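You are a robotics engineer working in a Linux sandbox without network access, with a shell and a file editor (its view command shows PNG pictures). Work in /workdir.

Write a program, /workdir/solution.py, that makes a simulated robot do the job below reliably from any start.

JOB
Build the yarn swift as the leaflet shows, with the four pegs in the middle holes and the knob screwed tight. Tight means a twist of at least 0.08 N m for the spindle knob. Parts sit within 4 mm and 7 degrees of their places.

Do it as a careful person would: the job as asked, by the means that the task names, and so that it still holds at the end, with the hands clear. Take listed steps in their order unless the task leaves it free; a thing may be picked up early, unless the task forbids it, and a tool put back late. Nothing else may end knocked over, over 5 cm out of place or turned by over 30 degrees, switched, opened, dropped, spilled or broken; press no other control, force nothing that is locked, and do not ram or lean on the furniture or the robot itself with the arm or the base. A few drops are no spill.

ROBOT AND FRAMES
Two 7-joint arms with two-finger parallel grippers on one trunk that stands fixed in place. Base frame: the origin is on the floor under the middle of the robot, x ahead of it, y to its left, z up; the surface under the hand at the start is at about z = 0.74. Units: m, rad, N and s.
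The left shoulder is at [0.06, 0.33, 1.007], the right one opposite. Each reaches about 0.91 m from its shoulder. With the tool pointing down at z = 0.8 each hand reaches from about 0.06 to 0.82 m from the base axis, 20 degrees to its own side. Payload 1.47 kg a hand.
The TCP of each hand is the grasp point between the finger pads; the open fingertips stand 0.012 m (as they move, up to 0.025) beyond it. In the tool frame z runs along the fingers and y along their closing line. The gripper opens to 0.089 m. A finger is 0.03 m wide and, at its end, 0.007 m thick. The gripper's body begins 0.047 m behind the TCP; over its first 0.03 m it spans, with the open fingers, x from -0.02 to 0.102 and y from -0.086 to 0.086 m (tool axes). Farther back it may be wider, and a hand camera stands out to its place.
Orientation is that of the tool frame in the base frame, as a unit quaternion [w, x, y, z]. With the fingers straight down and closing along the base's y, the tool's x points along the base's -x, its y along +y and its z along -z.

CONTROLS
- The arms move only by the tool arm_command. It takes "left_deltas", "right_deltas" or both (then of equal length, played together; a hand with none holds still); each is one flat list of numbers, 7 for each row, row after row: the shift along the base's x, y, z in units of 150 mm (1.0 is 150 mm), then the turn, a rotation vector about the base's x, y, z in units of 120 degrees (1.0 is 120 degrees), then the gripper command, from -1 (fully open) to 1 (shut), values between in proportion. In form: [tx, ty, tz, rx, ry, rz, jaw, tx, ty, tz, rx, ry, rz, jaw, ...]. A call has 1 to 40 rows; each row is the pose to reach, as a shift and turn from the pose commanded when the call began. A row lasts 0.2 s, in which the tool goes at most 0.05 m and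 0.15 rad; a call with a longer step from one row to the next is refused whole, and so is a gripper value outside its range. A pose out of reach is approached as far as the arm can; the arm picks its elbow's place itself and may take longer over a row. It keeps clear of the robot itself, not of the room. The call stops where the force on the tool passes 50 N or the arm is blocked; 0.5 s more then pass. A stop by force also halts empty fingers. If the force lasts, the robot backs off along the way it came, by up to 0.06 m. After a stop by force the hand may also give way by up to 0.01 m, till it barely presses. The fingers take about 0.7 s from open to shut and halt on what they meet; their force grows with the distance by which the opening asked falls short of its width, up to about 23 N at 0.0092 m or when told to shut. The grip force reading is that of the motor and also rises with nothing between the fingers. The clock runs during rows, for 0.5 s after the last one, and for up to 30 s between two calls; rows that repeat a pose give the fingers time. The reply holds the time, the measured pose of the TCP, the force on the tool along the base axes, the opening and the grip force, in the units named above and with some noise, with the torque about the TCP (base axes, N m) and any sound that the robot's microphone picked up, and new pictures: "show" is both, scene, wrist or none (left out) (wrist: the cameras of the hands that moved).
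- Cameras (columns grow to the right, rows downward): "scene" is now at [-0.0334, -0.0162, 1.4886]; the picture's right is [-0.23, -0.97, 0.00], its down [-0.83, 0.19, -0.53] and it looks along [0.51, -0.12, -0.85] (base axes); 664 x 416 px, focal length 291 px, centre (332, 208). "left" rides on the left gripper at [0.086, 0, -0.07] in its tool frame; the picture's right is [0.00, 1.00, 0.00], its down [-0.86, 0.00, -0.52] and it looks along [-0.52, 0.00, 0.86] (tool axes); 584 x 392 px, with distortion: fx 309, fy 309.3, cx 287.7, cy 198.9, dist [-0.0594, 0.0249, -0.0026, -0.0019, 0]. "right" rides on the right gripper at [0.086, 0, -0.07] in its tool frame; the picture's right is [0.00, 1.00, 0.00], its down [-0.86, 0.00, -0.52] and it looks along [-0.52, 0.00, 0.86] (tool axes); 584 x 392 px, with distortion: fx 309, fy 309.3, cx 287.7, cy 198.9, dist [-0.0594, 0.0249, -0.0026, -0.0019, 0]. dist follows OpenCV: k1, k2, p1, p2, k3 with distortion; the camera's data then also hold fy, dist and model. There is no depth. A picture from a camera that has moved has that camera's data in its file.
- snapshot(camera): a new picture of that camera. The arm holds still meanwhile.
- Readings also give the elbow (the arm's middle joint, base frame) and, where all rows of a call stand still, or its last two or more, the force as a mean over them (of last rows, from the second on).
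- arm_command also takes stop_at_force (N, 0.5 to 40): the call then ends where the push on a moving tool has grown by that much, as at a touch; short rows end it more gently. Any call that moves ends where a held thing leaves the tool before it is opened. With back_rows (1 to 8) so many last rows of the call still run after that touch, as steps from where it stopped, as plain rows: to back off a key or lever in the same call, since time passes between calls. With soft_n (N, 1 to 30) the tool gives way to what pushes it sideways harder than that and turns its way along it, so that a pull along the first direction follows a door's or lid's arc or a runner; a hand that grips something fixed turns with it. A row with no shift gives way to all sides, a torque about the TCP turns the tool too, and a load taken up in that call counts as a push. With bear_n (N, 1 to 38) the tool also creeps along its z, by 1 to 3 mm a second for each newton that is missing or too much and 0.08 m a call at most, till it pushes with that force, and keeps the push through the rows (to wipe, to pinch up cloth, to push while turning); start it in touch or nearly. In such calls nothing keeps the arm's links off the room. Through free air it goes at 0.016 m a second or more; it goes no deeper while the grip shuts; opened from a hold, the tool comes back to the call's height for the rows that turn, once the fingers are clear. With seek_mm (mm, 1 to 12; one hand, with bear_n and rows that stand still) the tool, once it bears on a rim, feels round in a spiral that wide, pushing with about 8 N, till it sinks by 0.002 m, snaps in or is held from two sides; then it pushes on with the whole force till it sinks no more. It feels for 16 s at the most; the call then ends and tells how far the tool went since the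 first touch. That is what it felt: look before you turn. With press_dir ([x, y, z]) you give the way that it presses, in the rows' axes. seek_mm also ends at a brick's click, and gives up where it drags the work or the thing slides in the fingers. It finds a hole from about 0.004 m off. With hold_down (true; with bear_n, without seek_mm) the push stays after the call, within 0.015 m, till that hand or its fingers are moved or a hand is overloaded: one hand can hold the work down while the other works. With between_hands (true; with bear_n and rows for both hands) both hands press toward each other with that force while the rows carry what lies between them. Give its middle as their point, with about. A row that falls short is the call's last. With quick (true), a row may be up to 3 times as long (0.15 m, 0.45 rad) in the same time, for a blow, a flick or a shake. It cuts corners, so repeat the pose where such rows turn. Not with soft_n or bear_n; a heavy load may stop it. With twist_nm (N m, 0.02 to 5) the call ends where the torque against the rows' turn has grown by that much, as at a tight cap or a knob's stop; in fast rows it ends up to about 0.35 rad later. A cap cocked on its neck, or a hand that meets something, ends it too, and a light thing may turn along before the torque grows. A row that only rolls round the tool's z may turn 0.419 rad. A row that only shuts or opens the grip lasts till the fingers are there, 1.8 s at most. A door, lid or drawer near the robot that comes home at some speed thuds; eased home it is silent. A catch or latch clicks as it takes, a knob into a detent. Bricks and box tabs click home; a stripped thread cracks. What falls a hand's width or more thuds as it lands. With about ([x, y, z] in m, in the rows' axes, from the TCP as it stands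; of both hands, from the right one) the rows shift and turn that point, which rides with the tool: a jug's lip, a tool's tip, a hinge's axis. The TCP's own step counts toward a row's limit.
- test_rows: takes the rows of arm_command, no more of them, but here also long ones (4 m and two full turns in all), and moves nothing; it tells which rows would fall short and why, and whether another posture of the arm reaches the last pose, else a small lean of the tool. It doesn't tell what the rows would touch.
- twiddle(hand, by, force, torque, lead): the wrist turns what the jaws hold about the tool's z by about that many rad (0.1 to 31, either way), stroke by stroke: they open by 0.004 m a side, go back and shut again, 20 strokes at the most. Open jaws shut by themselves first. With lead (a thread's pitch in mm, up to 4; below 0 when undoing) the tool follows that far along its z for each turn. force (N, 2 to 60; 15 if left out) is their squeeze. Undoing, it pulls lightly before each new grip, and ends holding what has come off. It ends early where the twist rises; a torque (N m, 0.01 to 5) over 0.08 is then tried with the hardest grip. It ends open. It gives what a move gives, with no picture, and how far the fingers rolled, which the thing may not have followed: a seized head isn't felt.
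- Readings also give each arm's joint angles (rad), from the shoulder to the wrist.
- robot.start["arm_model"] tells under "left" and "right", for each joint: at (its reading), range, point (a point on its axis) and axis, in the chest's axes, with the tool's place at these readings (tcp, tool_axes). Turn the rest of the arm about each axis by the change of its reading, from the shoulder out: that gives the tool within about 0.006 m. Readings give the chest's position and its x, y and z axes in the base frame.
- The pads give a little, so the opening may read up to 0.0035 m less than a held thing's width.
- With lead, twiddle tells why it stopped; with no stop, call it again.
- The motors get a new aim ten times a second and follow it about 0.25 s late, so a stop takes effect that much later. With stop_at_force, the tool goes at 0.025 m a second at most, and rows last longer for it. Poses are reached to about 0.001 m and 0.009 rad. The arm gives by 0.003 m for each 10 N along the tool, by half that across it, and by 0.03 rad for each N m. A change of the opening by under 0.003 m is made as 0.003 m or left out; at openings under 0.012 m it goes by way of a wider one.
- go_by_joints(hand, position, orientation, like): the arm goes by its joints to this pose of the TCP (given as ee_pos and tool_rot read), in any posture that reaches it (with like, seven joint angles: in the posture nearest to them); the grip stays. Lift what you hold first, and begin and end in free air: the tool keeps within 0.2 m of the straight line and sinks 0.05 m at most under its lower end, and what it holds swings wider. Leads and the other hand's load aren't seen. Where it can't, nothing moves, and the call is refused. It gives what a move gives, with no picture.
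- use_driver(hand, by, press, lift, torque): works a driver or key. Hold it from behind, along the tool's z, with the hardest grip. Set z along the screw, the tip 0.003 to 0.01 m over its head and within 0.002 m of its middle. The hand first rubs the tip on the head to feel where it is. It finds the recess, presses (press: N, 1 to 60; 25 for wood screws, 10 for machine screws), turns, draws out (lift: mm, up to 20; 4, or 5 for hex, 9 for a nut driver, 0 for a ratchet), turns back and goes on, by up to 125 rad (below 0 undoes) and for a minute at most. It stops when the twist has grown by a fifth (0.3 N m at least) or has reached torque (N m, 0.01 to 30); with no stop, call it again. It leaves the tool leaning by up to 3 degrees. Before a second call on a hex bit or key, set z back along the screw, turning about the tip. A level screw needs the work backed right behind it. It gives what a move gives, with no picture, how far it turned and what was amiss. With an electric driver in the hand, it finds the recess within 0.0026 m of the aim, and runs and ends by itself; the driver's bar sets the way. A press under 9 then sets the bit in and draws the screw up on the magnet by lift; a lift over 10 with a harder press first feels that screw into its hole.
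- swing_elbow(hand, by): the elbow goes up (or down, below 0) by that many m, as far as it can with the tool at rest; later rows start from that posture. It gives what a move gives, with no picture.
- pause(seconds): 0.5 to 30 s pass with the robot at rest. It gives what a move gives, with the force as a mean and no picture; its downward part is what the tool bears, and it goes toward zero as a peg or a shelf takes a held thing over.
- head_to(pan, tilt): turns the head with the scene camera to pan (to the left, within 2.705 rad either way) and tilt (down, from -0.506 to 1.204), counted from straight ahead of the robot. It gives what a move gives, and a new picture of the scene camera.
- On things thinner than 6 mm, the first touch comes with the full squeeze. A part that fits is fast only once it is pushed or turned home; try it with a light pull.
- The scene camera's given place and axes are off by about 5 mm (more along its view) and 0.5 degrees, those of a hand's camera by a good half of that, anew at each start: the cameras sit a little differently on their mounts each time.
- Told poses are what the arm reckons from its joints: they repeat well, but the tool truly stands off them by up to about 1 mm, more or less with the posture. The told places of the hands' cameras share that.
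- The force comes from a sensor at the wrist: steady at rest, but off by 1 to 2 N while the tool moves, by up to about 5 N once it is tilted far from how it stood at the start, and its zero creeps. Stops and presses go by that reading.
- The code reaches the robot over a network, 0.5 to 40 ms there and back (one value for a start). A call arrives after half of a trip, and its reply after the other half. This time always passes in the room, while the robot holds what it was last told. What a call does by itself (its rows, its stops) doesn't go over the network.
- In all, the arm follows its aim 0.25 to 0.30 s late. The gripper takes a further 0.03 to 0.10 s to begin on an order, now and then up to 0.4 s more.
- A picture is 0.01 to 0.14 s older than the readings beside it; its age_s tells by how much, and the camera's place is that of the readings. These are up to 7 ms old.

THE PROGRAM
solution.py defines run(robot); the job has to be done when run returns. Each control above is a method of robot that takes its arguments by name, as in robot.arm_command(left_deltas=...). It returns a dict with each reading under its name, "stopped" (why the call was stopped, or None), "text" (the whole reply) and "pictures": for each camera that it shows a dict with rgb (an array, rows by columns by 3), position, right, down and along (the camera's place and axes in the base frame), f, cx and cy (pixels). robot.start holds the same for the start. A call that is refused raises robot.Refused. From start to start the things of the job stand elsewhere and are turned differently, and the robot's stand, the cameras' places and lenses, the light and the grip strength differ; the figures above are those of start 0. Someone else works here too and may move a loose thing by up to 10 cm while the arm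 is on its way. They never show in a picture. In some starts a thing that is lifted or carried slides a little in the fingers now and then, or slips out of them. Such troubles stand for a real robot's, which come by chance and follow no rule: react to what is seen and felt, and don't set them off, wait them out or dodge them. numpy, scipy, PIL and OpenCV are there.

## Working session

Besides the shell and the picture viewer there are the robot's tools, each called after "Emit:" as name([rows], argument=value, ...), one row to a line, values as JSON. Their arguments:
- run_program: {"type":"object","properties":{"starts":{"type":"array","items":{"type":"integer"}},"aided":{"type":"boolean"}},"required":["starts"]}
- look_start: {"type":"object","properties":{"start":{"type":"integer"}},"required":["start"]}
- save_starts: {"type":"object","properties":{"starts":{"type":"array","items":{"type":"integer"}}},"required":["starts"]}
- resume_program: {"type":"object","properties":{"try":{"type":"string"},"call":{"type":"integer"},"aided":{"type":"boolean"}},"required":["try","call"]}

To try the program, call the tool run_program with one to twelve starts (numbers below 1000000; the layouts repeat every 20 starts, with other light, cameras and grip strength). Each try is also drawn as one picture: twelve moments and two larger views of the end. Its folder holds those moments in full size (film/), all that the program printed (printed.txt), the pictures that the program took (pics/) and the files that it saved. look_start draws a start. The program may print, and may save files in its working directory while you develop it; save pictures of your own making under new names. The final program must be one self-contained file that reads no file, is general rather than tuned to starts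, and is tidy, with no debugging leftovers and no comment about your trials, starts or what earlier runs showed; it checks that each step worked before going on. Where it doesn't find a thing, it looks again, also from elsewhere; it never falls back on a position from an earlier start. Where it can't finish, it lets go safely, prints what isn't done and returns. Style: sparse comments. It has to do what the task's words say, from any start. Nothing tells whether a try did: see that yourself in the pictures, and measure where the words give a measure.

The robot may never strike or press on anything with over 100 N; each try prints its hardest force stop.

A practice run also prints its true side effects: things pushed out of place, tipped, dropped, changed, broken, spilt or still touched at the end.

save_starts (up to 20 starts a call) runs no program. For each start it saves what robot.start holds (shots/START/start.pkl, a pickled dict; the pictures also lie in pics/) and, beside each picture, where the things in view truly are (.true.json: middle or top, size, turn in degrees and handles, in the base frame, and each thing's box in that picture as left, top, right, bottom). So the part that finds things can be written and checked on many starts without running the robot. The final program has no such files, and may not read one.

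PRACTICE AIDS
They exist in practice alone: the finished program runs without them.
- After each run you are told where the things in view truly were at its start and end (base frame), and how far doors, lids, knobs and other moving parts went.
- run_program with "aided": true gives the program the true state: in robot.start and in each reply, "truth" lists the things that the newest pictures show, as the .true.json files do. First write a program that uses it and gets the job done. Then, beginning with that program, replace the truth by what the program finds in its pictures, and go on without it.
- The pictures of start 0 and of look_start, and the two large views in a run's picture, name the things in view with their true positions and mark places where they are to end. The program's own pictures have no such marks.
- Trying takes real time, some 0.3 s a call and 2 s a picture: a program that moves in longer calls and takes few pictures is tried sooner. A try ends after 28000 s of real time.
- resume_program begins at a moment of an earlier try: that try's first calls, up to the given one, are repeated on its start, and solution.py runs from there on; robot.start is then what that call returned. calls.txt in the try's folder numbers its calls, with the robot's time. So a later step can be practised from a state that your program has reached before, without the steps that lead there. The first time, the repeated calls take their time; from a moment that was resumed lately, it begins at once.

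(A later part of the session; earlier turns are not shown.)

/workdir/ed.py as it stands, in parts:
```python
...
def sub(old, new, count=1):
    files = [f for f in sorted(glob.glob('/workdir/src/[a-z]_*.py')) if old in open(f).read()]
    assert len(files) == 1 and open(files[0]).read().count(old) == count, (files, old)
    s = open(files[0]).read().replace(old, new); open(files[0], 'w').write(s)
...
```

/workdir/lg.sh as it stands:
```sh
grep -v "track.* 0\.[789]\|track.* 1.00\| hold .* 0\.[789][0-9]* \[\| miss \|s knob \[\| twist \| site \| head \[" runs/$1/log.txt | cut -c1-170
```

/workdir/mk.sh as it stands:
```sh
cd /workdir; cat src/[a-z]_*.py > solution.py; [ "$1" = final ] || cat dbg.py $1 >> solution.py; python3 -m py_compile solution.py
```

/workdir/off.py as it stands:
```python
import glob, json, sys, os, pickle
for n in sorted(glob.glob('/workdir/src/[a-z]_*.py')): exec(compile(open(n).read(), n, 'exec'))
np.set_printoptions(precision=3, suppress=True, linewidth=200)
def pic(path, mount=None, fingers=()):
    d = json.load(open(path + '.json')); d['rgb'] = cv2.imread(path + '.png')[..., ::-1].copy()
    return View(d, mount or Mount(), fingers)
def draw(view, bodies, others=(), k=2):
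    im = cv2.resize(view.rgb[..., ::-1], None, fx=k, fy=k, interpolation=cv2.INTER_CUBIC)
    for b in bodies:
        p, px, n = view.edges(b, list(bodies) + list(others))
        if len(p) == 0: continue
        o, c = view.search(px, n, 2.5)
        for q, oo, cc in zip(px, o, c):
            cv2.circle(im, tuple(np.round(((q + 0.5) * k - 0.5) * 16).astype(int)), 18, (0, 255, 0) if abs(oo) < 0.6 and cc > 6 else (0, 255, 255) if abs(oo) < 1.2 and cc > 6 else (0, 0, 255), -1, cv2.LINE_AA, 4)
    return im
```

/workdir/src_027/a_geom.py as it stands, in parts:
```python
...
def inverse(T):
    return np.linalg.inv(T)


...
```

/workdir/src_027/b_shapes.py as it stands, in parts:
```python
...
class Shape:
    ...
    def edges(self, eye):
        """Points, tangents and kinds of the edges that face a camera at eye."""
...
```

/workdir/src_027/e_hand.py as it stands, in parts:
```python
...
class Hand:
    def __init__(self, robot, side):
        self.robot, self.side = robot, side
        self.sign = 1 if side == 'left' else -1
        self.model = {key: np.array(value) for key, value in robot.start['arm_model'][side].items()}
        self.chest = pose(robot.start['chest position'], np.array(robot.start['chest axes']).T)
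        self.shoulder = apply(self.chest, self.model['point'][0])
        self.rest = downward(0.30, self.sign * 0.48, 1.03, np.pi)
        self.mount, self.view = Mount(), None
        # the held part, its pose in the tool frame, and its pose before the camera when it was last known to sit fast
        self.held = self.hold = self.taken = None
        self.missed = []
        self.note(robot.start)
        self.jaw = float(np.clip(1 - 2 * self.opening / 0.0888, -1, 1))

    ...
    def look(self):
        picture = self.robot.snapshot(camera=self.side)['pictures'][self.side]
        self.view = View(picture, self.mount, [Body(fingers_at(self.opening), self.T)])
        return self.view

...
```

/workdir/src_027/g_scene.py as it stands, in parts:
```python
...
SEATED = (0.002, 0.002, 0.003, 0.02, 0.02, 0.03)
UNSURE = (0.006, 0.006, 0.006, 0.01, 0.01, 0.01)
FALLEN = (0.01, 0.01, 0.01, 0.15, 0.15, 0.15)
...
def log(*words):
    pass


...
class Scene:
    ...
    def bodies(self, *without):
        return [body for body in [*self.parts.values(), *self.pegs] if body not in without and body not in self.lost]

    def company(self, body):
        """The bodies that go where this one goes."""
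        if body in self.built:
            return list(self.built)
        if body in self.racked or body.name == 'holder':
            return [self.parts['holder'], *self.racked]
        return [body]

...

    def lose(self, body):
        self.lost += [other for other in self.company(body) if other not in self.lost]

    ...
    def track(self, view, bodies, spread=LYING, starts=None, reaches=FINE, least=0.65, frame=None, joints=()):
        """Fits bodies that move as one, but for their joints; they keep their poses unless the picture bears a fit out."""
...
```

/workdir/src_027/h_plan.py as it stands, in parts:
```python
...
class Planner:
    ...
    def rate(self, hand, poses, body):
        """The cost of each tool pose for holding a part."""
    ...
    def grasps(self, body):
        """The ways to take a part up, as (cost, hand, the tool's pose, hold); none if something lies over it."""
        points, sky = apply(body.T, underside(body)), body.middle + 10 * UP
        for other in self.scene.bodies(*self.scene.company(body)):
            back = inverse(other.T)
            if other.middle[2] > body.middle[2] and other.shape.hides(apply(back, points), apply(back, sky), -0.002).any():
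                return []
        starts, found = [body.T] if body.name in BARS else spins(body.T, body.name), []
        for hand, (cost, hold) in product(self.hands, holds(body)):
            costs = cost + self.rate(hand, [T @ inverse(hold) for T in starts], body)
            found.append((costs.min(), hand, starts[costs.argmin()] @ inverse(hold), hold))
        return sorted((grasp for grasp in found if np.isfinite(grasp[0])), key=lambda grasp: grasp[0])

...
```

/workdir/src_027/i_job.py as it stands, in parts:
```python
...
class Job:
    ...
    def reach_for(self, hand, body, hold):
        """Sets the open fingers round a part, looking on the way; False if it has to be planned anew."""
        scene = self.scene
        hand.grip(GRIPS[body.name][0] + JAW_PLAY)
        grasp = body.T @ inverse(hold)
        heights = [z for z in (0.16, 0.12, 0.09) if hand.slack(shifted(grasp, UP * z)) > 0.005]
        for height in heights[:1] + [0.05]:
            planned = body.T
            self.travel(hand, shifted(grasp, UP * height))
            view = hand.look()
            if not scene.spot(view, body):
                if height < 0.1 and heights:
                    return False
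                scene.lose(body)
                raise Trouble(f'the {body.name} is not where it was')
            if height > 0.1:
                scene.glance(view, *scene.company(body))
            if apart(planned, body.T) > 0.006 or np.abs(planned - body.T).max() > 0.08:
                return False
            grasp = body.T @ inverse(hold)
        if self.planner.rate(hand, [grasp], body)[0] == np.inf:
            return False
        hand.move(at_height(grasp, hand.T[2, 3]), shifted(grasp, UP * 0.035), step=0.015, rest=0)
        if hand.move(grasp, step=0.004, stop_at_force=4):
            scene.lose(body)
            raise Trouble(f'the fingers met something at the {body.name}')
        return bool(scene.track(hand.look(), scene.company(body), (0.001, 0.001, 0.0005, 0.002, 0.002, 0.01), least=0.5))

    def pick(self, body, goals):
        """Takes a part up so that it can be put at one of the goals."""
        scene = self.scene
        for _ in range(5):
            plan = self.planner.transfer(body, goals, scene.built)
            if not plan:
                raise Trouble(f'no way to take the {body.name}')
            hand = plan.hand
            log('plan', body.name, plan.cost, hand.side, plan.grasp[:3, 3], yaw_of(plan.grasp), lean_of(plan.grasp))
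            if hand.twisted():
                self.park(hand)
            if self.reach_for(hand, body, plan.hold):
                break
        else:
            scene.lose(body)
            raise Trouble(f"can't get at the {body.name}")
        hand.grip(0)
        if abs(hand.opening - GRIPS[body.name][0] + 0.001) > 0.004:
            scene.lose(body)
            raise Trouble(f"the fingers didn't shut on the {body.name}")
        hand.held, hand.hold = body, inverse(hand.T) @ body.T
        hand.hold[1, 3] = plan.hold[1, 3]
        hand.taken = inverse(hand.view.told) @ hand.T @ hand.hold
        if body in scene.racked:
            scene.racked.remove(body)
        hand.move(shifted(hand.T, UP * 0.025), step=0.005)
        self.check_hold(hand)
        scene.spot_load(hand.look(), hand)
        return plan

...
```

```bash
cd /workdir && awk '/put the upper arm on/{f=1} f{print} /put the knob on/{exit}' runs/031_start110/log.txt | cut -c1-190 | head -90
```

```text
#106 189s step put the upper arm on
#106 189s plan upper arm 0.364 left [0.52 0.29 0.77] -2.961 0.0
   [84] track upper arm 0.96 [560.2 298.7 740. ] 10.3
   [85] track upper arm 0.96 [559.7 298.7 740.1] 10.4
#113 PRINT put the upper arm on: the fingers met something at the upper arm
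#113 198s step let go
#114 200s step find the upper arm
#116 203s sought 1 1.811 [655.82 292.84 734.96] [ 0.02 -0.02  1.  ]
#118 206s sought 2 1.746 [656.98 293.58 740.2 ] [ 0.   -0.02  1.  ]
#118 206s step map the free space
#120 212s head [ -4.09  -3.54 -12.84] [ 0.2   0.34 -0.12]
#120 212s step put the upper arm on
#120 212s plan upper arm 0.364 left [0.62 0.29 0.77] -2.96 0.0
   [86] track upper arm 0.96 [657.2 293.2 739.9] 10.3
   [87] track upper arm 0.96 [656.9 293.3 739.8] 10.3
   [88] track upper arm 0.94 [657.  293.3 740. ] 10.3
   [89] track upper arm 0.94 [656.4 293.2 764.7] 10.2
#131 226s hold upper arm 0.941 [38.89 -0.13 26.6 ] [ 0.01  0.13 -0.13] 1.013
   [90] track upper arm 0.94 [470.3  -9.  825.4] -79.7
#133 233s hold upper arm 0.936 [38.42  0.04 26.56] [-0.06  0.12 -0.2 ] 1.015
   [91] track spindle foot+3 0.96 [470.5  -9.5 739.9] -170.0
#133 233s miss [-0.21  0.46 24.73] [0.09 0.33 0.17]
   [92] track upper arm 0.94 [470.6  -9.4 800.5] -80.2
#135 235s hold upper arm 0.941 [38.43 -0.07 26.64] [-0.06  0.11 -0.21] 1.042
   [93] track spindle foot+3 0.94 [470.2  -9.4 739.7] -170.0
#135 235s miss [ 0.35 -0.03 -0.  ] [ 0.15 -0.16 -0.37]
#137 241s lowered 0.476 [ 0.2 -0.1  0.4] True
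   [94] track spindle foot+3 0.96 [470.4  -9.2 739.6] -169.9
   [95] track upper arm 0.96 [470.5  -9.3 778.3] -79.7
#141 246s seated upper arm [0.03 0.07 0.75] 0.34 -0.024
#141 246s step put the knob on
```

View /workdir/runs/031_start115/film.png

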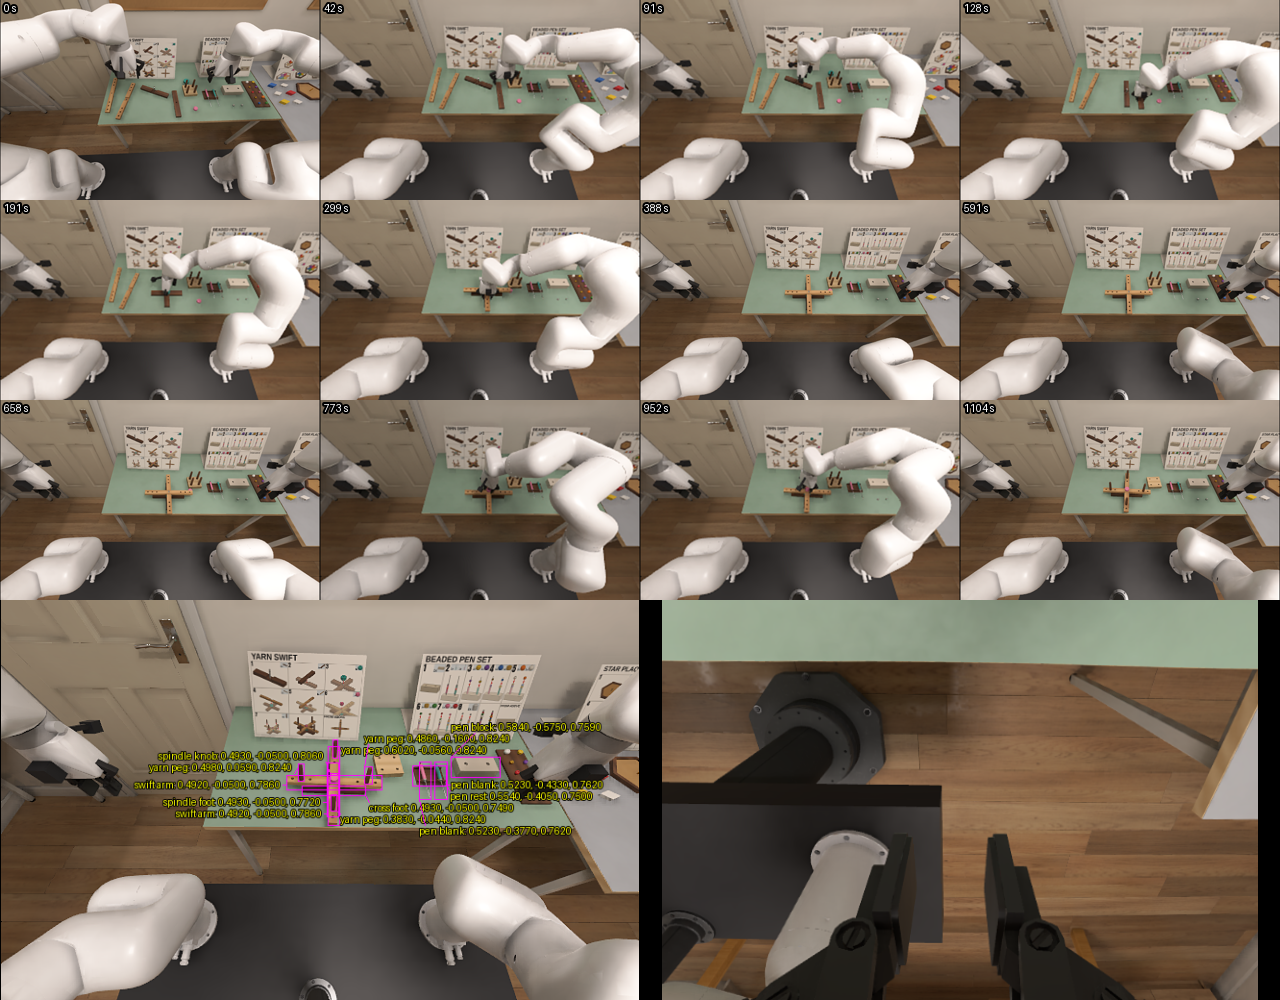

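```bash
cd /workdir && ls runs/031_start115/*.jpg | head -40; sed -n '/#141/,/#178/p' runs/031_start115/log.txt | cut -c1-170; python3 - <<'E'
import cv2,numpy as np
a=[cv2.imread('runs/031_start115/t%03d.jpg'%k) for k in (113,137,100,98)]
a=[cv2.resize(x,None,fx=.7,fy=.7) for x in a]
cv2.imwrite('v/a.png',np.vstack([np.hstack(a[:2]),np.hstack(a[2:])]))
E
```

```text
runs/031_start115/t001.jpg
runs/031_start115/t005.jpg
runs/031_start115/t008.jpg
runs/031_start115/t019.jpg
runs/031_start115/t020.jpg
runs/031_start115/t034.jpg
runs/031_start115/t095.jpg
runs/031_start115/t098.jpg
runs/031_start115/t100.jpg
runs/031_start115/t113.jpg
runs/031_start115/t117.jpg
runs/031_start115/t121.jpg
runs/031_start115/t125.jpg
runs/031_start115/t129.jpg
runs/031_start115/t137.jpg
runs/031_start115/t141.jpg
runs/031_start115/t145.jpg
runs/031_start115/t149.jpg
runs/031_start115/t153.jpg
runs/031_start115/t161.jpg
runs/031_start115/t165.jpg
runs/031_start115/t169.jpg
runs/031_start115/t173.jpg
runs/031_start115/t177.jpg
runs/031_start115/t185.jpg
runs/031_start115/t189.jpg
runs/031_start115/t193.jpg
runs/031_start115/t197.jpg
runs/031_start115/t201.jpg
runs/031_start115/t209.jpg
runs/031_start115/t213.jpg
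runs/031_start115/t217.jpg
runs/031_start115/t221.jpg
runs/031_start115/t225.jpg
runs/031_start115/t265.jpg
runs/031_start115/t280.jpg
runs/031_start115/t281.jpg
runs/031_start115/t303.jpg
#141 269s seated upper arm [ 0.92  1.37 -0.29] 0.198 -0.031
#141 269s step put the knob on
#141 269s plan knob 0.515 right [ 0.43 -0.27  0.77] -2.88 0.0
   [97] track knob 0.85 [ 433.6 -269.1  739.9] -0.0
   [98] track knob 0.00 [ 433.6 -269.1  740. ] -0.0
   [99] track knob 0.84 [ 495.8 -233.2  740. ] -0.0
#147 279s plan knob 1.804 right [ 0.5  -0.23  0.77] -1.833 0.0
   [100] track knob 0.05 [ 492.7 -236.6  740.1] -0.0
   [101] track knob 0.89 [ 519.9 -219.2  739.9] -0.0
   [102] track holder+4 0.98 [ 596.3 -257.1  740.2] 2.8
#151 PRINT put the knob on: no way to take the knob
#151 287s step let go
#151 287s step put the knob on
#151 287s make way spindle foot [ 0.48 -0.06  0.74]
   [103] track spindle foot+4 0.89 [499.5 -50.5 740.4] -0.1
   [104] track spindle foot+4 0.99 [499.5 -50.3 740.3] -0.1
   [105] track spindle foot+4 0.98 [499.2 -50.3 740.2] -0.1
#163 308s step find the knob
   [106] track holder+4 0.96 [ 596.6 -257.   740.2] 2.8
   [107] track spindle foot+4 0.93 [478.9 -61.  739.1] -0.8
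#165 311s sought 1 1.543 [ 517.02 -220.1   731.19] [0. 0. 1.]
   [108] track holder+4 0.98 [ 596.5 -257.2  740.1] 2.7
   [109] track spindle foot+4 0.99 [479.5 -61.  740. ] -0.8
#167 315s sought 2 1.546 [ 519.99 -218.89  740.03] [0. 0. 1.]
#167 315s step map the free space
#169 322s head [-5.27 -2.18 -0.35] [-0.23  0.67  0.17]
#169 322s step put the knob on
#169 322s plan knob 1.149 right [ 0.52 -0.22  0.77] -0.262 0.0
   [110] track knob 0.79 [ 519.8 -218.9  739.8] -0.0
   [111] track holder+4 0.98 [ 596.  -257.1  739.8] 2.6
   [112] track knob 0.89 [ 520.1 -219.4  740.1] -0.0
   [113] track knob 0.28 [ 520.3 -219.2  740.2] -0.0
#178 334s plan knob 1.139 right [ 0.52 -0.22  0.77] -0.262 0.0
```

View /workdir/v/a.png

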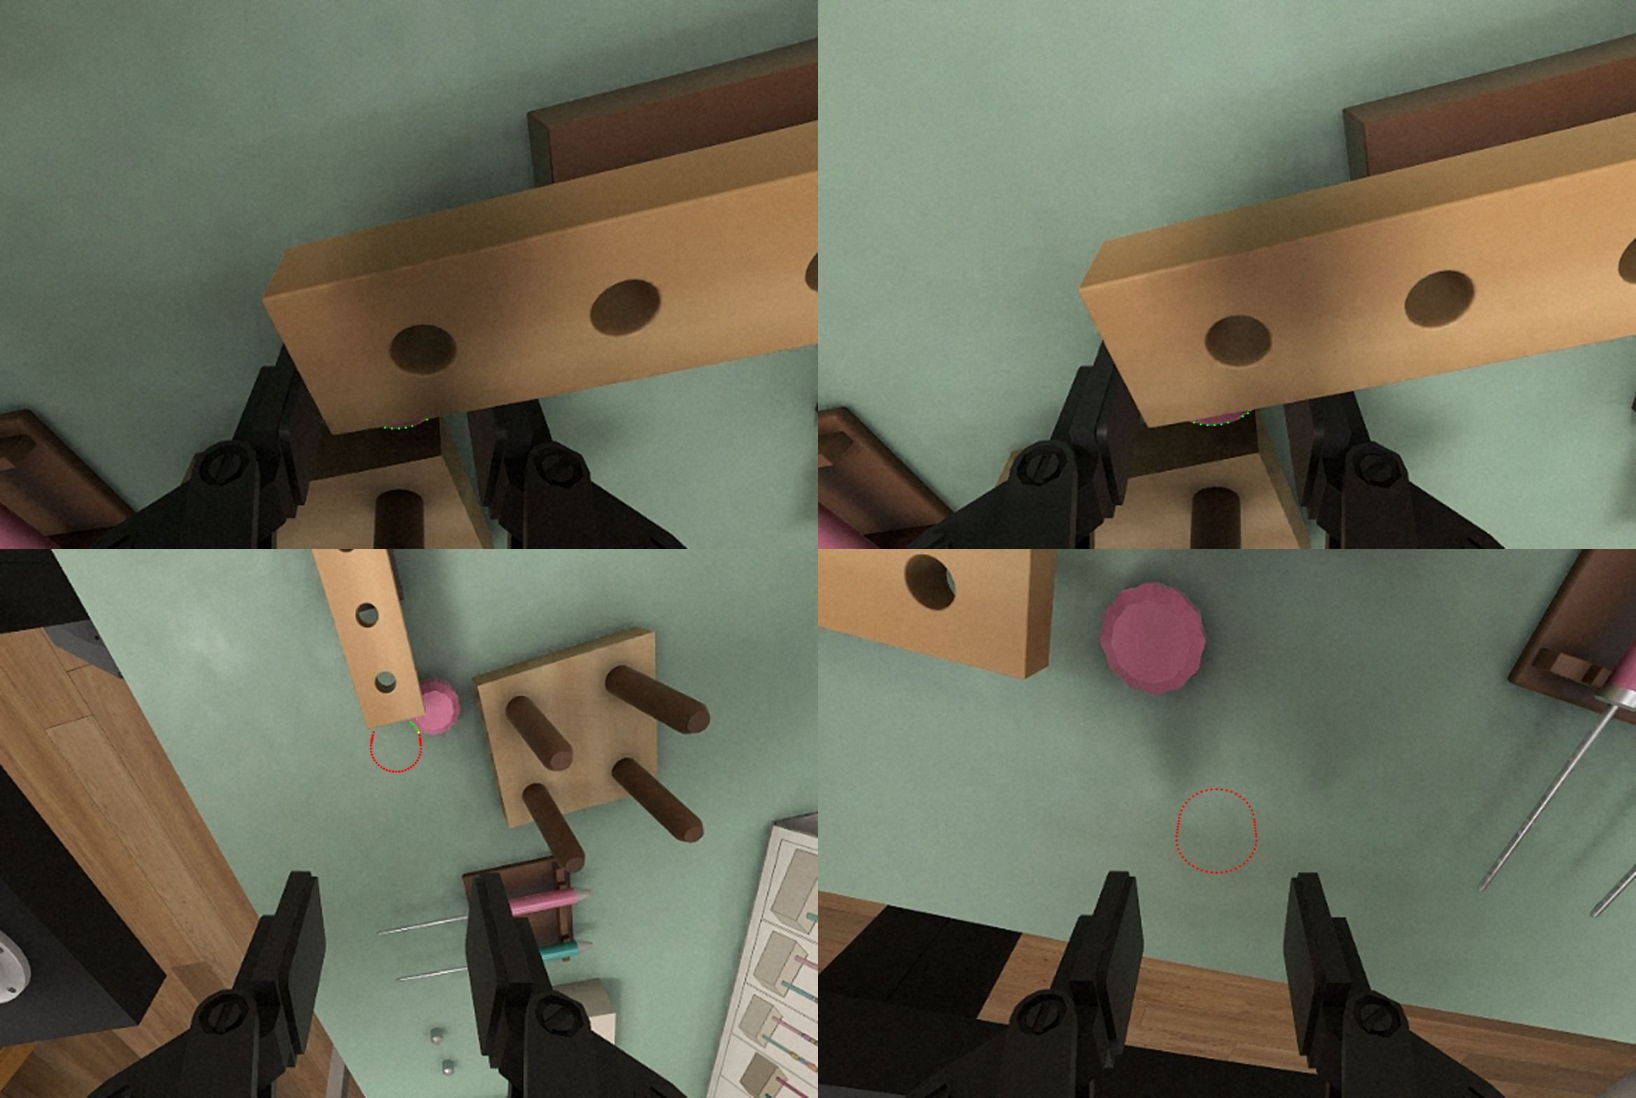

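```bash
cd /workdir && cat ed.py && rm -rf src_031 && cp -r src src_031 && cat > e10.py <<'E'
from ed import *
sub("""        self.missed = []
""", """        # poses that the arm fell short of, and grasps that were tried
        self.missed, self.tried = [], []
""")
sub("""            costs = cost + self.rate(hand, [T @ inverse(hold) for T in starts], body)
            found.append((costs.min(), hand, starts[costs.argmin()] @ inverse(hold), hold))
""", """            poses = [T @ inverse(hold) for T in starts]
            repeats = [sum(np.abs((T - M)[:3] * [0.01, 0.01, 0.01, 1]).max() < 0.005 for M in hand.tried) for T in poses]
            costs = cost + self.rate(hand, poses, body) + 0.3 * np.array(repeats)
            found.append((costs.min(), hand, poses[costs.argmin()], hold))
""")
sub("""            hand = plan.hand
            log('plan',""", """            hand = plan.hand
            hand.tried.append(plan.grasp)
            log('plan',""")
sub("""        return bool(scene.track(hand.look(), scene.company(body), (0.001, 0.001, 0.0005, 0.002, 0.002, 0.01), least=0.5))
""", """        view = hand.look()
        return scene.is_hidden(view, body) or bool(scene.track(view, scene.company(body), REACHED, least=0.5))
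""")
sub("""UNSURE = (""", """REACHED = (0.001, 0.001, 0.0005, 0.002, 0.002, 0.01)
UNSURE = (""")
sub("""    def lose(self, body):
""", """    def is_hidden(self, view, body):
        return len(view.edges(body, self.bodies(*self.company(body)))[0]) < 0.4 * len(view.edges(body, [])[0])

    def lose(self, body):
""")
E
python3 e10.py && sh mk.sh && cat offjob.py && sed -n 165,182p runs/031_start115/calls.txt | cut -c1-150; grep -n "slipped" -B12 runs/031_start113/log.txt runs/031_start117/log.txt | cut -c1-170
```

```text
import glob
def sub(old, new, count=1):
    files = [f for f in sorted(glob.glob('/workdir/src/[a-z]_*.py')) if old in open(f).read()]
    assert len(files) == 1 and open(files[0]).read().count(old) == count, (files, old)
    s = open(files[0]).read().replace(old, new); open(files[0], 'w').write(s)
def method(name, new):
    """Replaces a whole def (method or function) by name."""
    import re
    hits = []
    for f in sorted(glob.glob('/workdir/src/[a-z]_*.py')):
        s = open(f).read()
        for m in re.finditer(r'^( *)def %s\(.*?\n(?:(?:\1 +.*)?\n)*' % re.escape(name), s, re.M):
            hits.append((f, s, m))
    assert len(hits) == 1, (name, len(hits))
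    f, s, m = hits[0]; old = m.group(0); tail = old[len(old.rstrip('\n')):]
    open(f, 'w').write(s[:m.start()] + (new.strip('\n') + tail if new.strip() else '') + s[m.end():])
from off import *
import pickle
class _R:
    class Refused(Exception): pass
    def __init__(s, n): s.start = pickle.load(open('/workdir/shots/%d/start.pkl' % n, 'rb'))
def load_job(run, call, n):
    job = Job(_R(n))
    st = pickle.load(open('/workdir/runs/%s/states.pkl' % run, 'rb'))[call]
    sc = job.scene; all_ = [*sc.parts.values(), *sc.pegs]
    for b, T in zip(all_, st['T']): b.T = T
    sc.built, sc.racked, sc.lost = ([all_[i] for i in st[k]] for k in ('built', 'racked', 'lost'))
    if st['room']:
        sc.room = Room.__new__(Room); vars(sc.room).update({k: (np.float32(v) if isinstance(v, np.ndarray) else v) for k, v in st['room'].items()})
    vars(job).update({"mapped": True, **st["job"]}); job.head.T, job.head.sure = st.get('head', (np.eye(4), False))
    for h, d in zip(job.hands, st['hands']):
        h.taken = d.get('taken'); h.mount.T, h.mount.sure, h.jaw, h.hold, h.T, h.opening = d['mount'], d['calibrated'], d['jaw'], d['hold'], d['T'], d['opening']
        h.held = None if d['held'] is None else all_[d['held']]
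    return job
def pic_path(run, call):
    calls = [l.split() for l in open('/workdir/runs/%s/calls.txt' % run) if l[0].isdigit()]
    shots = [int(c[0]) for c in calls if c[-1] in ('snapshot', 'head_to')]
    files = sorted((f for f in glob.glob('/workdir/runs/%s/pics/*.png' % run) if not os.path.basename(f).startswith('000')), key=lambda f: int(os.path.basename(f).split('_')[0]))
    return files[len(files) - len(shots) + shots.index(call)][:-4]
def view_of(job, run, call):
    p = pic_path(run, call)
    if p.endswith('scene'): return pic(p, job.head)
    h = job.hands[p.endswith('right')]
    return pic(p, h.mount, [Body(fingers_at(h.opening), h.T)])
import off as _off
def _log(*w):
    if w[0] == 'track':
        _, view, bodies, others, (score, Ts) = w
        print('   track %s+%d %.2f' % (bodies[0].name, len(bodies) - 1, score), Ts[0][:3, 3] * 1000, '%.1f' % np.degrees(yaw_of(Ts[0])))
    else: print(*w)
_off.log = _log
165 310.8 s snapshot
166 315.4 s arm_command
167 315.5 s snapshot
168 320.8 s arm_command
169 321.8 s head_to
170 323.1 s arm_command
171 327.7 s arm_command
172 328.7 s arm_command
173 328.7 s snapshot
174 330.6 s arm_command
175 330.6 s snapshot
176 331.7 s arm_command
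177 334.2 s arm_command
178 334.3 s snapshot
179 335.3 s arm_command
180 337.6 s arm_command
181 337.6 s snapshot
182 339.5 s arm_command
runs/031_start113/log.txt-50-   [31] track lower arm 0.97 [400.  297.8 739.7] 0.2
runs/031_start113/log.txt-51-   [32] track upper arm 0.95 [380.1 363.9 739.7] 1.3
runs/031_start113/log.txt-52-#41 79s step put the cross foot on
runs/031_start113/log.txt-53-#41 79s plan cross foot 0.761 right [ 0.29 -0.13  0.77] 2.85 0.0
runs/031_start113/log.txt-54-   [33] track cross foot 0.92 [ 331.5 -140.5  740. ] 163.3
runs/031_start113/log.txt-55-   [34] track ring 0.96 [275.9  89.  739. ] 0.0
runs/031_start113/log.txt-56-   [35] track knob 0.83 [ 330.8 -235.7  740. ] 0.0
runs/031_start113/log.txt-57-   [36] track cross foot 0.92 [ 331.6 -140.8  740. ] 163.3
runs/031_start113/log.txt-58-   [37] track cross foot 0.86 [ 331.5 -140.7  740.2] 163.3
runs/031_start113/log.txt-59-   [38] track cross foot 0.92 [ 331.6 -140.   765. ] 163.1
runs/031_start113/log.txt-60-#53 96s hold cross foot 0.919 [38.78 -0.54 27.53] [ 0.05 -0.08 -0.18] 0.143
runs/031_start113/log.txt-61-   !! 54 arm_command ['stopped in row 4 (right hand): the held thing left the tool; the commanded pose is now the measured one']
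runs/031_start113/log.txt:62:#54 PRINT put the cross foot on: the cross foot slipped out of the fingers
--
runs/031_start113/log.txt-144-#131 234s lowered 15.428 [-0.4  0.2  0.5] True
runs/031_start113/log.txt-145-#133 244s lowered 0.128 [-0.3  0.4  0.2] True
runs/031_start113/log.txt-146-   [87] track spindle foot+2 0.91 [391.1  58.4 739.4] 119.9
runs/031_start113/log.txt-147-   [88] track lower arm 0.85 [391.6  59.2 777.8] -59.6
runs/031_start113/log.txt-148-#137 249s seated lower arm [-0.39  0.71  0.36] 0.268 0.518
runs/031_start113/log.txt-149-   [89] track upper arm 0.97 [380.  364.  739.9] 1.4
runs/031_start113/log.txt-150-#137 249s step put the upper arm on
runs/031_start113/log.txt-151-#137 249s plan upper arm 0.351 left [0.34 0.36 0.77] -3.118 0.0
runs/031_start113/log.txt-152-   [90] track upper arm 0.96 [378.2 364.  739.9] 1.5
runs/031_start113/log.txt-153-   [91] track upper arm 0.96 [377.9 363.7 739.8] 1.5
runs/031_start113/log.txt-154-   [92] track upper arm 0.94 [377.8 363.6 739.6] 1.4
runs/031_start113/log.txt-155-   !! 148 arm_command ['stopped in row 7 (left hand): the held thing left the tool; the commanded pose is now the measured one']
runs/031_start113/log.txt:156:#148 PRINT put the upper arm on: the upper arm slipped out of the fingers
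--
runs/031_start117/log.txt-33-#21 54s site [530. -50.] 40.0 ['ring'] 2 2.033 8.265
runs/031_start117/log.txt-34-#21 54s site [530. -50.] 130.0 ['ring'] 2 2.033 8.18
runs/031_start117/log.txt-35-#21 54s site [530. -50.] 40.0 ['knob'] 2 2.033 8.265
runs/031_start117/log.txt-36-#21 54s plan spindle foot 0.015 right [ 0.56 -0.05  0.77] -2.888 0.0
runs/031_start117/log.txt-37-   [20] track spindle foot 0.95 [597.3 -37.4 740.2] 14.3
runs/031_start117/log.txt-38-   [21] track cross foot 0.93 [ 612.8 -238.5  739.8] 155.8
runs/031_start117/log.txt-39-   [22] track lower arm 0.97 [597.8  96.9 739.3] 0.5
runs/031_start117/log.txt-40-   [23] track spindle foot 0.96 [597.  -37.5 740.3] 14.3
runs/031_start117/log.txt-41-   [24] track spindle foot 0.84 [596.9 -37.7 740.2] 14.3
runs/031_start117/log.txt-42-   [25] track spindle foot 0.96 [596.4 -37.5 765.5] 14.3
runs/031_start117/log.txt-43-#32 76s hold spindle foot 0.955 [38.4   0.22 27.38] [0.04 0.06 0.02] 0.054
runs/031_start117/log.txt-44-   !! 33 arm_command ['stopped in row 5 (right hand): the held thing left the tool; the commanded pose is now the measured one']
runs/031_start117/log.txt:45:#33 PRINT lay the spindle foot: the spindle foot slipped out of the fingers
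--
runs/031_start117/log.txt-255-#327 578s lowered -1.328 [0.1 0.2 0.4] False
runs/031_start117/log.txt-256-   [141] track spindle foot+6 0.97 [545.9 -70.8 739.6] 37.9
runs/031_start117/log.txt-257-   [142] track peg 0.66 [ 457.  -138.3  778.1] 97.5
runs/031_start117/log.txt-258-#331 582s seated peg [-0.27  1.21 -0.49] 0.723 -0.193
runs/031_start117/log.txt-259-#331 582s step set a peg
runs/031_start117/log.txt-260-#331 582s plan peg 1.021 right [ 0.79 -0.42  0.83] 0.692 0.251
runs/031_start117/log.txt-261-   [143] track holder+2 0.99 [ 776.2 -377.6  740.1] 69.6
runs/031_start117/log.txt-262-   [144] track holder+2 0.98 [ 776.3 -377.6  740.5] 69.7
runs/031_start117/log.txt-263-   [145] track holder+2 0.98 [ 776.1 -378.1  740.5] 69.7
runs/031_start117/log.txt-264-   [146] track peg 0.84 [ 792.8 -413.9  772.6] 69.7
runs/031_start117/log.txt-265-#343 598s hold peg 0.844 [14.52 -0.21 80.96] [ 0.52 -0.31 -0.  ] 0.084
runs/031_start117/log.txt-266-   !! 344 arm_command ['stopped in row 18 (right hand): the held thing left the tool; the commanded pose is now the measured one']
runs/031_start117/log.txt:267:#344 PRINT set a peg: the peg slipped out of the fingers
```

```bash
cd /workdir && cat > x5.py <<'E'
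_RESUME = ('031_start115', 169)
_steps = Job.steps
def steps(self):
    for s in _steps(self):
        if s[0].startswith('screw'): return
        yield s
Job.steps = steps
E
sh mk.sh x5.py; cat x3.py | head -60
```

```text
_RESUME=('023_start8', 223); INJ=[]

_follow = Hand.follow
def _inj_follow(self, poses, **o):
    if self.held and INJ and len(poses) > 6 and not o and apart(poses[0], poses[-1]) > 0.03:
        hit = [i for i in INJ if i[0] == self.held.name]
        if hit:
            INJ.remove(hit[0])
            if hit[0][1] >= 0:
                k = min(int(len(poses) * hit[0][1]), 34); poses = poses[:k + 5]
                _out('INJECT drop', self.held.name, poses[min(k, len(poses) - 1)][:3, 3])
                self.jaw = np.where(np.arange(len(poses)) >= k, float(1 - 2 * (self.opening + 0.006) / 0.089), 1.0)
                self.play([T[:3, 3] - self.T[:3, 3] for T in poses], [turn_vector(T[:3, :3] @ self.T[:3, :3].T) for T in poses])
                self.jaw = 1.0; self.play(np.zeros((2, 3)), np.zeros((2, 3)))
                return True
    return _follow(self, poses, **o)
Hand.follow = _inj_follow
def _stop(self): raise SystemExit
Job.screw = lambda self: setattr(self, 'tight', True)
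_steps = Job.steps
Job.steps = lambda self: (s for s in _steps(self) if s[0] not in ('set a peg', 'check the swift'))
```

Emit:
resume_program(try="031_start115", call=169)

```text
start 115: the program ran to its end; ended at 1652 s after 576 calls; force stops 0; side effects: none; picture: runs/032_start115/film.png
truly, at the start (base frame, m): 
truly, at the end (base frame, m): spindle foot middle [0.479, -0.063, 0.772], turned 0.0 degrees; cross foot middle [0.48, -0.062, 0.749], turned 90.0 degrees; spacer ring middle [0.479, -0.063, 0.768], turned 178.0 degrees; swift arm middle [0.479, -0.063, 0.786], turned 0.0 degrees; swift arm middle [0.586, 0.324, 0.748], turned -1.0 degrees; yarn peg middle [0.567, -0.231, 0.792], turned -87.0 degrees; yarn peg middle [0.571, -0.287, 0.792], turned -87.0 degrees; yarn peg middle [0.623, -0.228, 0.792], turned -87.0 degrees; yarn peg middle [0.626, -0.283, 0.792], turned -87.0 degrees; spindle knob middle [0.4, -0.14, 0.751], turned -1.0 degrees; pen blank middle [0.523, -0.433, 0.762], turned -90.0 degrees; pen blank middle [0.523, -0.377, 0.762], turned -90.0 degrees; pen rest middle [0.554, -0.405, 0.75], turned -90.0 degrees; pen block middle [0.584, -0.575, 0.759], turned -90.0 degrees
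#185 put the knob on: the spindle foot is not where it was
#262 find the spindle foot: the spindle foot can't be found
#330 find the spindle foot: the spindle foot can't be found
#400 find the spindle foot: the spindle foot can't be found
#468 find the spindle foot: the spindle foot can't be found
#538 find the spindle foot: the spindle foot can't be found
#606 find the spindle foot: the spindle foot can't be found
#676 find the spindle foot: the spindle foot can't be found
#744 find the spindle foot: the spindle foot can't be found
#745 Not done: find the spindle foot; find the cross foot; find the ring; find the lower arm; find the upper arm; put the knob on
```

View /workdir/runs/032_start115/film.png

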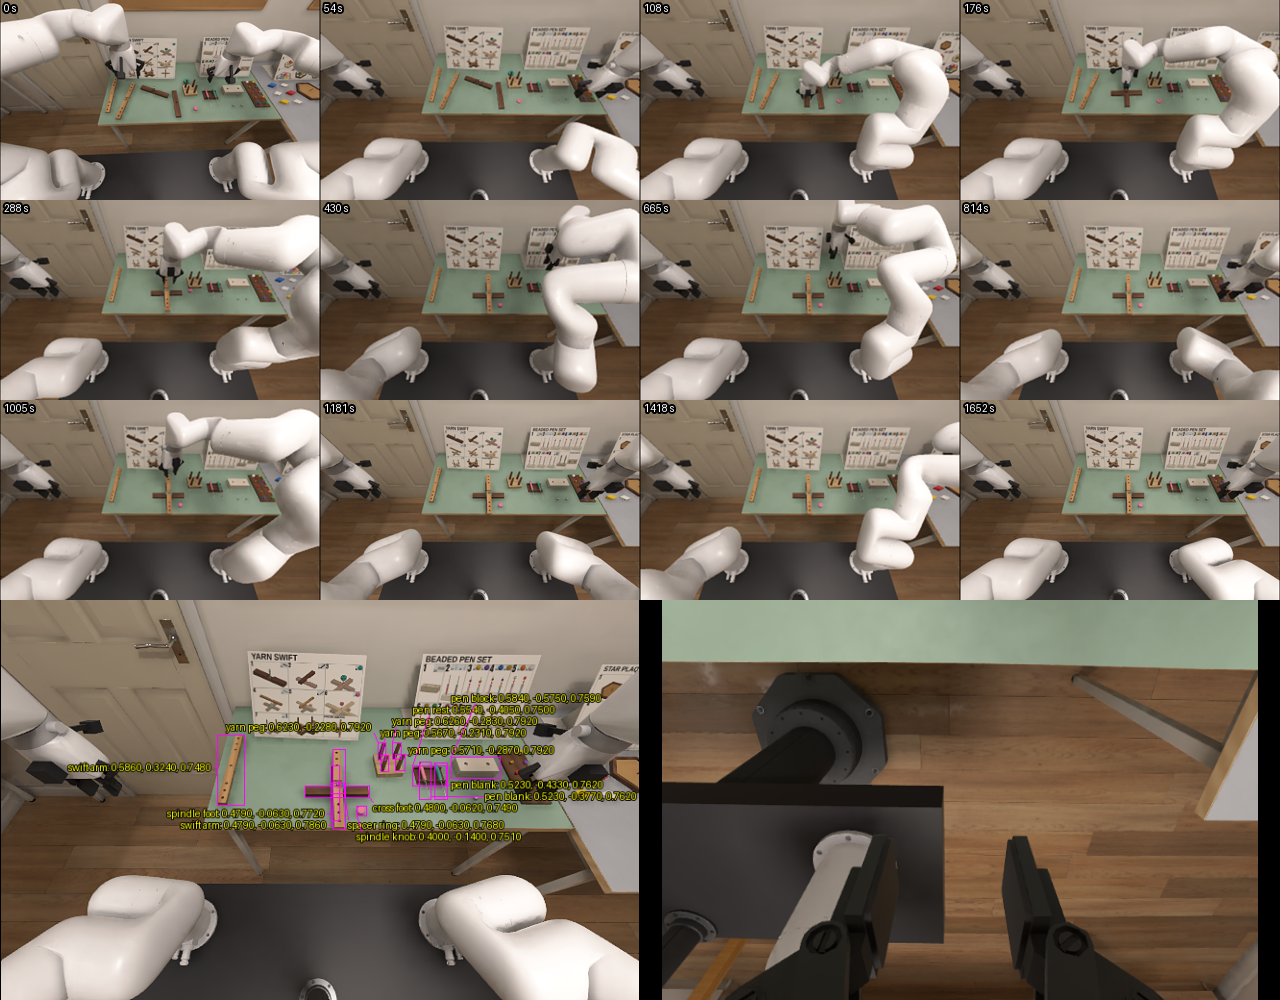

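```bash
cd /workdir; head -30 runs/032_start115/log.txt | cut -c1-170; sed -n 1,40p runs/031_start115/log.txt | grep -v track | cut -c1-150;  sh lg.sh 031_start115 | sed -n 1,40p
```

```text
#169 0s step put the knob on
#169 0s plan knob 1.149 right [ 0.52 -0.22  0.77] -0.262 0.0
   [1] track knob 0.87 [ 520.1 -218.9  739.9] -0.0
   [2] track holder+4 0.97 [ 596.3 -257.2  740.1] 2.7
   [3] track knob 0.89 [ 519.8 -219.1  740.1] -0.0
   [4] track knob 0.88 [ 520.7 -218.8  765.6] -0.0
#181 332s hold knob 0.876 [-0.71  0.54 28.57] [ 0.01 -0.    0.  ] 0.412
   [5] track knob 0.91 [479.5 -59.9 834.7] -150.6
#183 337s hold knob 0.912 [-0.81 -0.69 28.14] [-0.03  0.01  0.  ] 0.311
   [6] track spindle foot+4 0.36 [478.8 -62.3 740.3] -0.2
   [7] track lower arm+1 0.14 [478.1 -62.9 778.6] 179.3
   [8] track lower arm+1 0.14 [478.1 -62.9 778.6] 179.3
   [9] track spindle foot+4 0.35 [479.  -62.1 739.9] -0.2
   [10] track lower arm+1 0.14 [478.5 -62.8 778.1] 179.3
   [11] track lower arm+1 0.14 [478.4 -62.8 778.1] 179.3
#185 PRINT put the knob on: the spindle foot is not where it was
#185 340s step let go
   [12] track knob 0.83 [ 400.  -140.1  771.1] -165.3
#187 345s hold knob 0.831 [-0.47 -1.04 28.3 ] [ 0.01 -0.    0.  ] 0.273
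#192 354s step find the spindle foot
   [13] track knob 0.93 [ 398.9 -138.8  739.9] -165.3
   [14] track holder+4 0.98 [ 595.  -257.5  740.5] 2.8
   [15] track spindle foot+4 0.34 [478.8 -62.  740.1] 0.1
   [16] track lower arm+1 0.23 [487.9 -62.8 778.2] 179.2
   [17] track lower arm+1 0.25 [396.5 -61.4 778.9] 179.3
   [18] track knob 0.94 [ 399.3 -140.7  739.9] -165.3
   [19] track spindle foot+4 0.39 [478.5 -63.5 739.8] 0.9
   [20] track lower arm+1 0.38 [477.7 -63.8 777.9] 179.8
   [21] track lower arm+1 0.33 [485.4 -63.8 777.3] 179.8
   [22] track spindle foot+4 0.62 [478.6 -63.2 740.1] 0.1
#0 0s step look over the table
#5 11s step check the left camera
#11 29s cal [ 1.91  4.54 -2.75] [ 0.07 -0.1  -0.11] [0.98 0.98 0.97]
#11 29s step check the right camera
#18 45s cal [ 2.    1.24 -5.31] [ 0.03  0.04 -0.03] [0.95 0.92 0.95]
#18 45s step find the ring
#20 48s sought 1 0.0 [450.   0. 740.] [0. 0. 1.]
#25 63s sought 1 1.758 [ 693.5  -247.35  741.49] [0. 0. 1.]
#27 69s sought 2 1.786 [ 692.7  -247.53  739.47] [ 0. -0.  1.]
#27 69s step map the free space
#29 77s head [-2.81 -1.44  3.13] [-0.23  0.53 -0.05]
#29 77s step lay the spindle foot
#29 77s site [500. -50.] -0.0 [] 1 0.764 3.475
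#29 77s site [490. -20.] 30.0 [] 1 0.833 3.528
#0 0s step look over the table
#5 11s step check the left camera
   [1] track lower arm 0.13 [532.1 218.3 735.6] 165.9
#11 29s cal [ 1.91  4.54 -2.75] [ 0.07 -0.1  -0.11] [0.98 0.98 0.97]
   [5] track upper arm 0.24 [585.6 334.  739.9] -1.1
   [8] track spindle foot 0.28 [600.6  15.2 739.4] 64.7
#11 29s step check the right camera
#18 45s cal [ 2.    1.24 -5.31] [ 0.03  0.04 -0.03] [0.95 0.92 0.95]
#18 45s step find the ring
   [19] track knob 0.00 [ 432.4 -268.9  740. ] -0.0
   [20] track knob 0.60 [ 526.3 -382.   738.8] 0.0
#20 48s sought 1 0.0 [450.   0. 740.] [0. 0. 1.]
#25 63s sought 1 1.758 [ 693.5  -247.35  741.49] [0. 0. 1.]
#27 69s sought 2 1.786 [ 692.7  -247.53  739.47] [ 0. -0.  1.]
#27 69s step map the free space
#29 77s step lay the spindle foot
#29 77s plan spindle foot 0.036 right [ 0.58 -0.02  0.77] -2.022 0.0
   [34] track spindle foot 0.69 [597.4   9.7 765. ] 63.8
#40 98s hold spindle foot 0.687 [38.07 -0.38 28.23] [ 0.2   0.01 -0.51] 0.241
#50 113s step put the cross foot on
#50 113s plan cross foot 0.765 right [ 0.45 -0.14  0.77] -3.114 0.0
#69 147s lowered 0.662 [-0.2 -1.   1.7] True
#73 153s seated cross foot [ 0.48 -0.18  0.07] 0.088 -0.016
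#73 153s step put the ring on
#73 153s plan ring 0.712 right [ 0.69 -0.25  0.77] 3.142 0.0
#92 191s lowered 0.075 [0.  0.3 0.6] True
#96 196s seated ring [-0.8   0.22 -0.7 ] 0.492 0.333
#96 196s step put the lower arm on
#96 196s plan lower arm 0.311 left [0.49 0.22 0.77] 2.884 0.0
#114 225s lowered 0.295 [ 0.5 -0.2  0.3] True
#118 230s seated lower arm [-0.81  0.6   0.2 ] 0.405 -0.188
#118 230s step put the upper arm on
#118 230s plan upper arm 0.342 left [0.55 0.32 0.77] 3.123 0.0
#135 254s lowered 6.871 [0.1 0.3 0.5] True
#137 264s lowered -0.229 [0.3 0.1 0. ] True
   [95] track spindle foot+2 0.38 [499.1 -50.6 740. ] 0.2
#141 269s seated upper arm [ 0.92  1.37 -0.29] 0.198 -0.031
#141 269s step put the knob on
#141 269s plan knob 0.515 right [ 0.43 -0.27  0.77] -2.88 0.0
   [98] track knob 0.00 [ 433.6 -269.1  740. ] -0.0
```

```bash
cd /workdir && sh mk.sh
```

```text
(no output)
```

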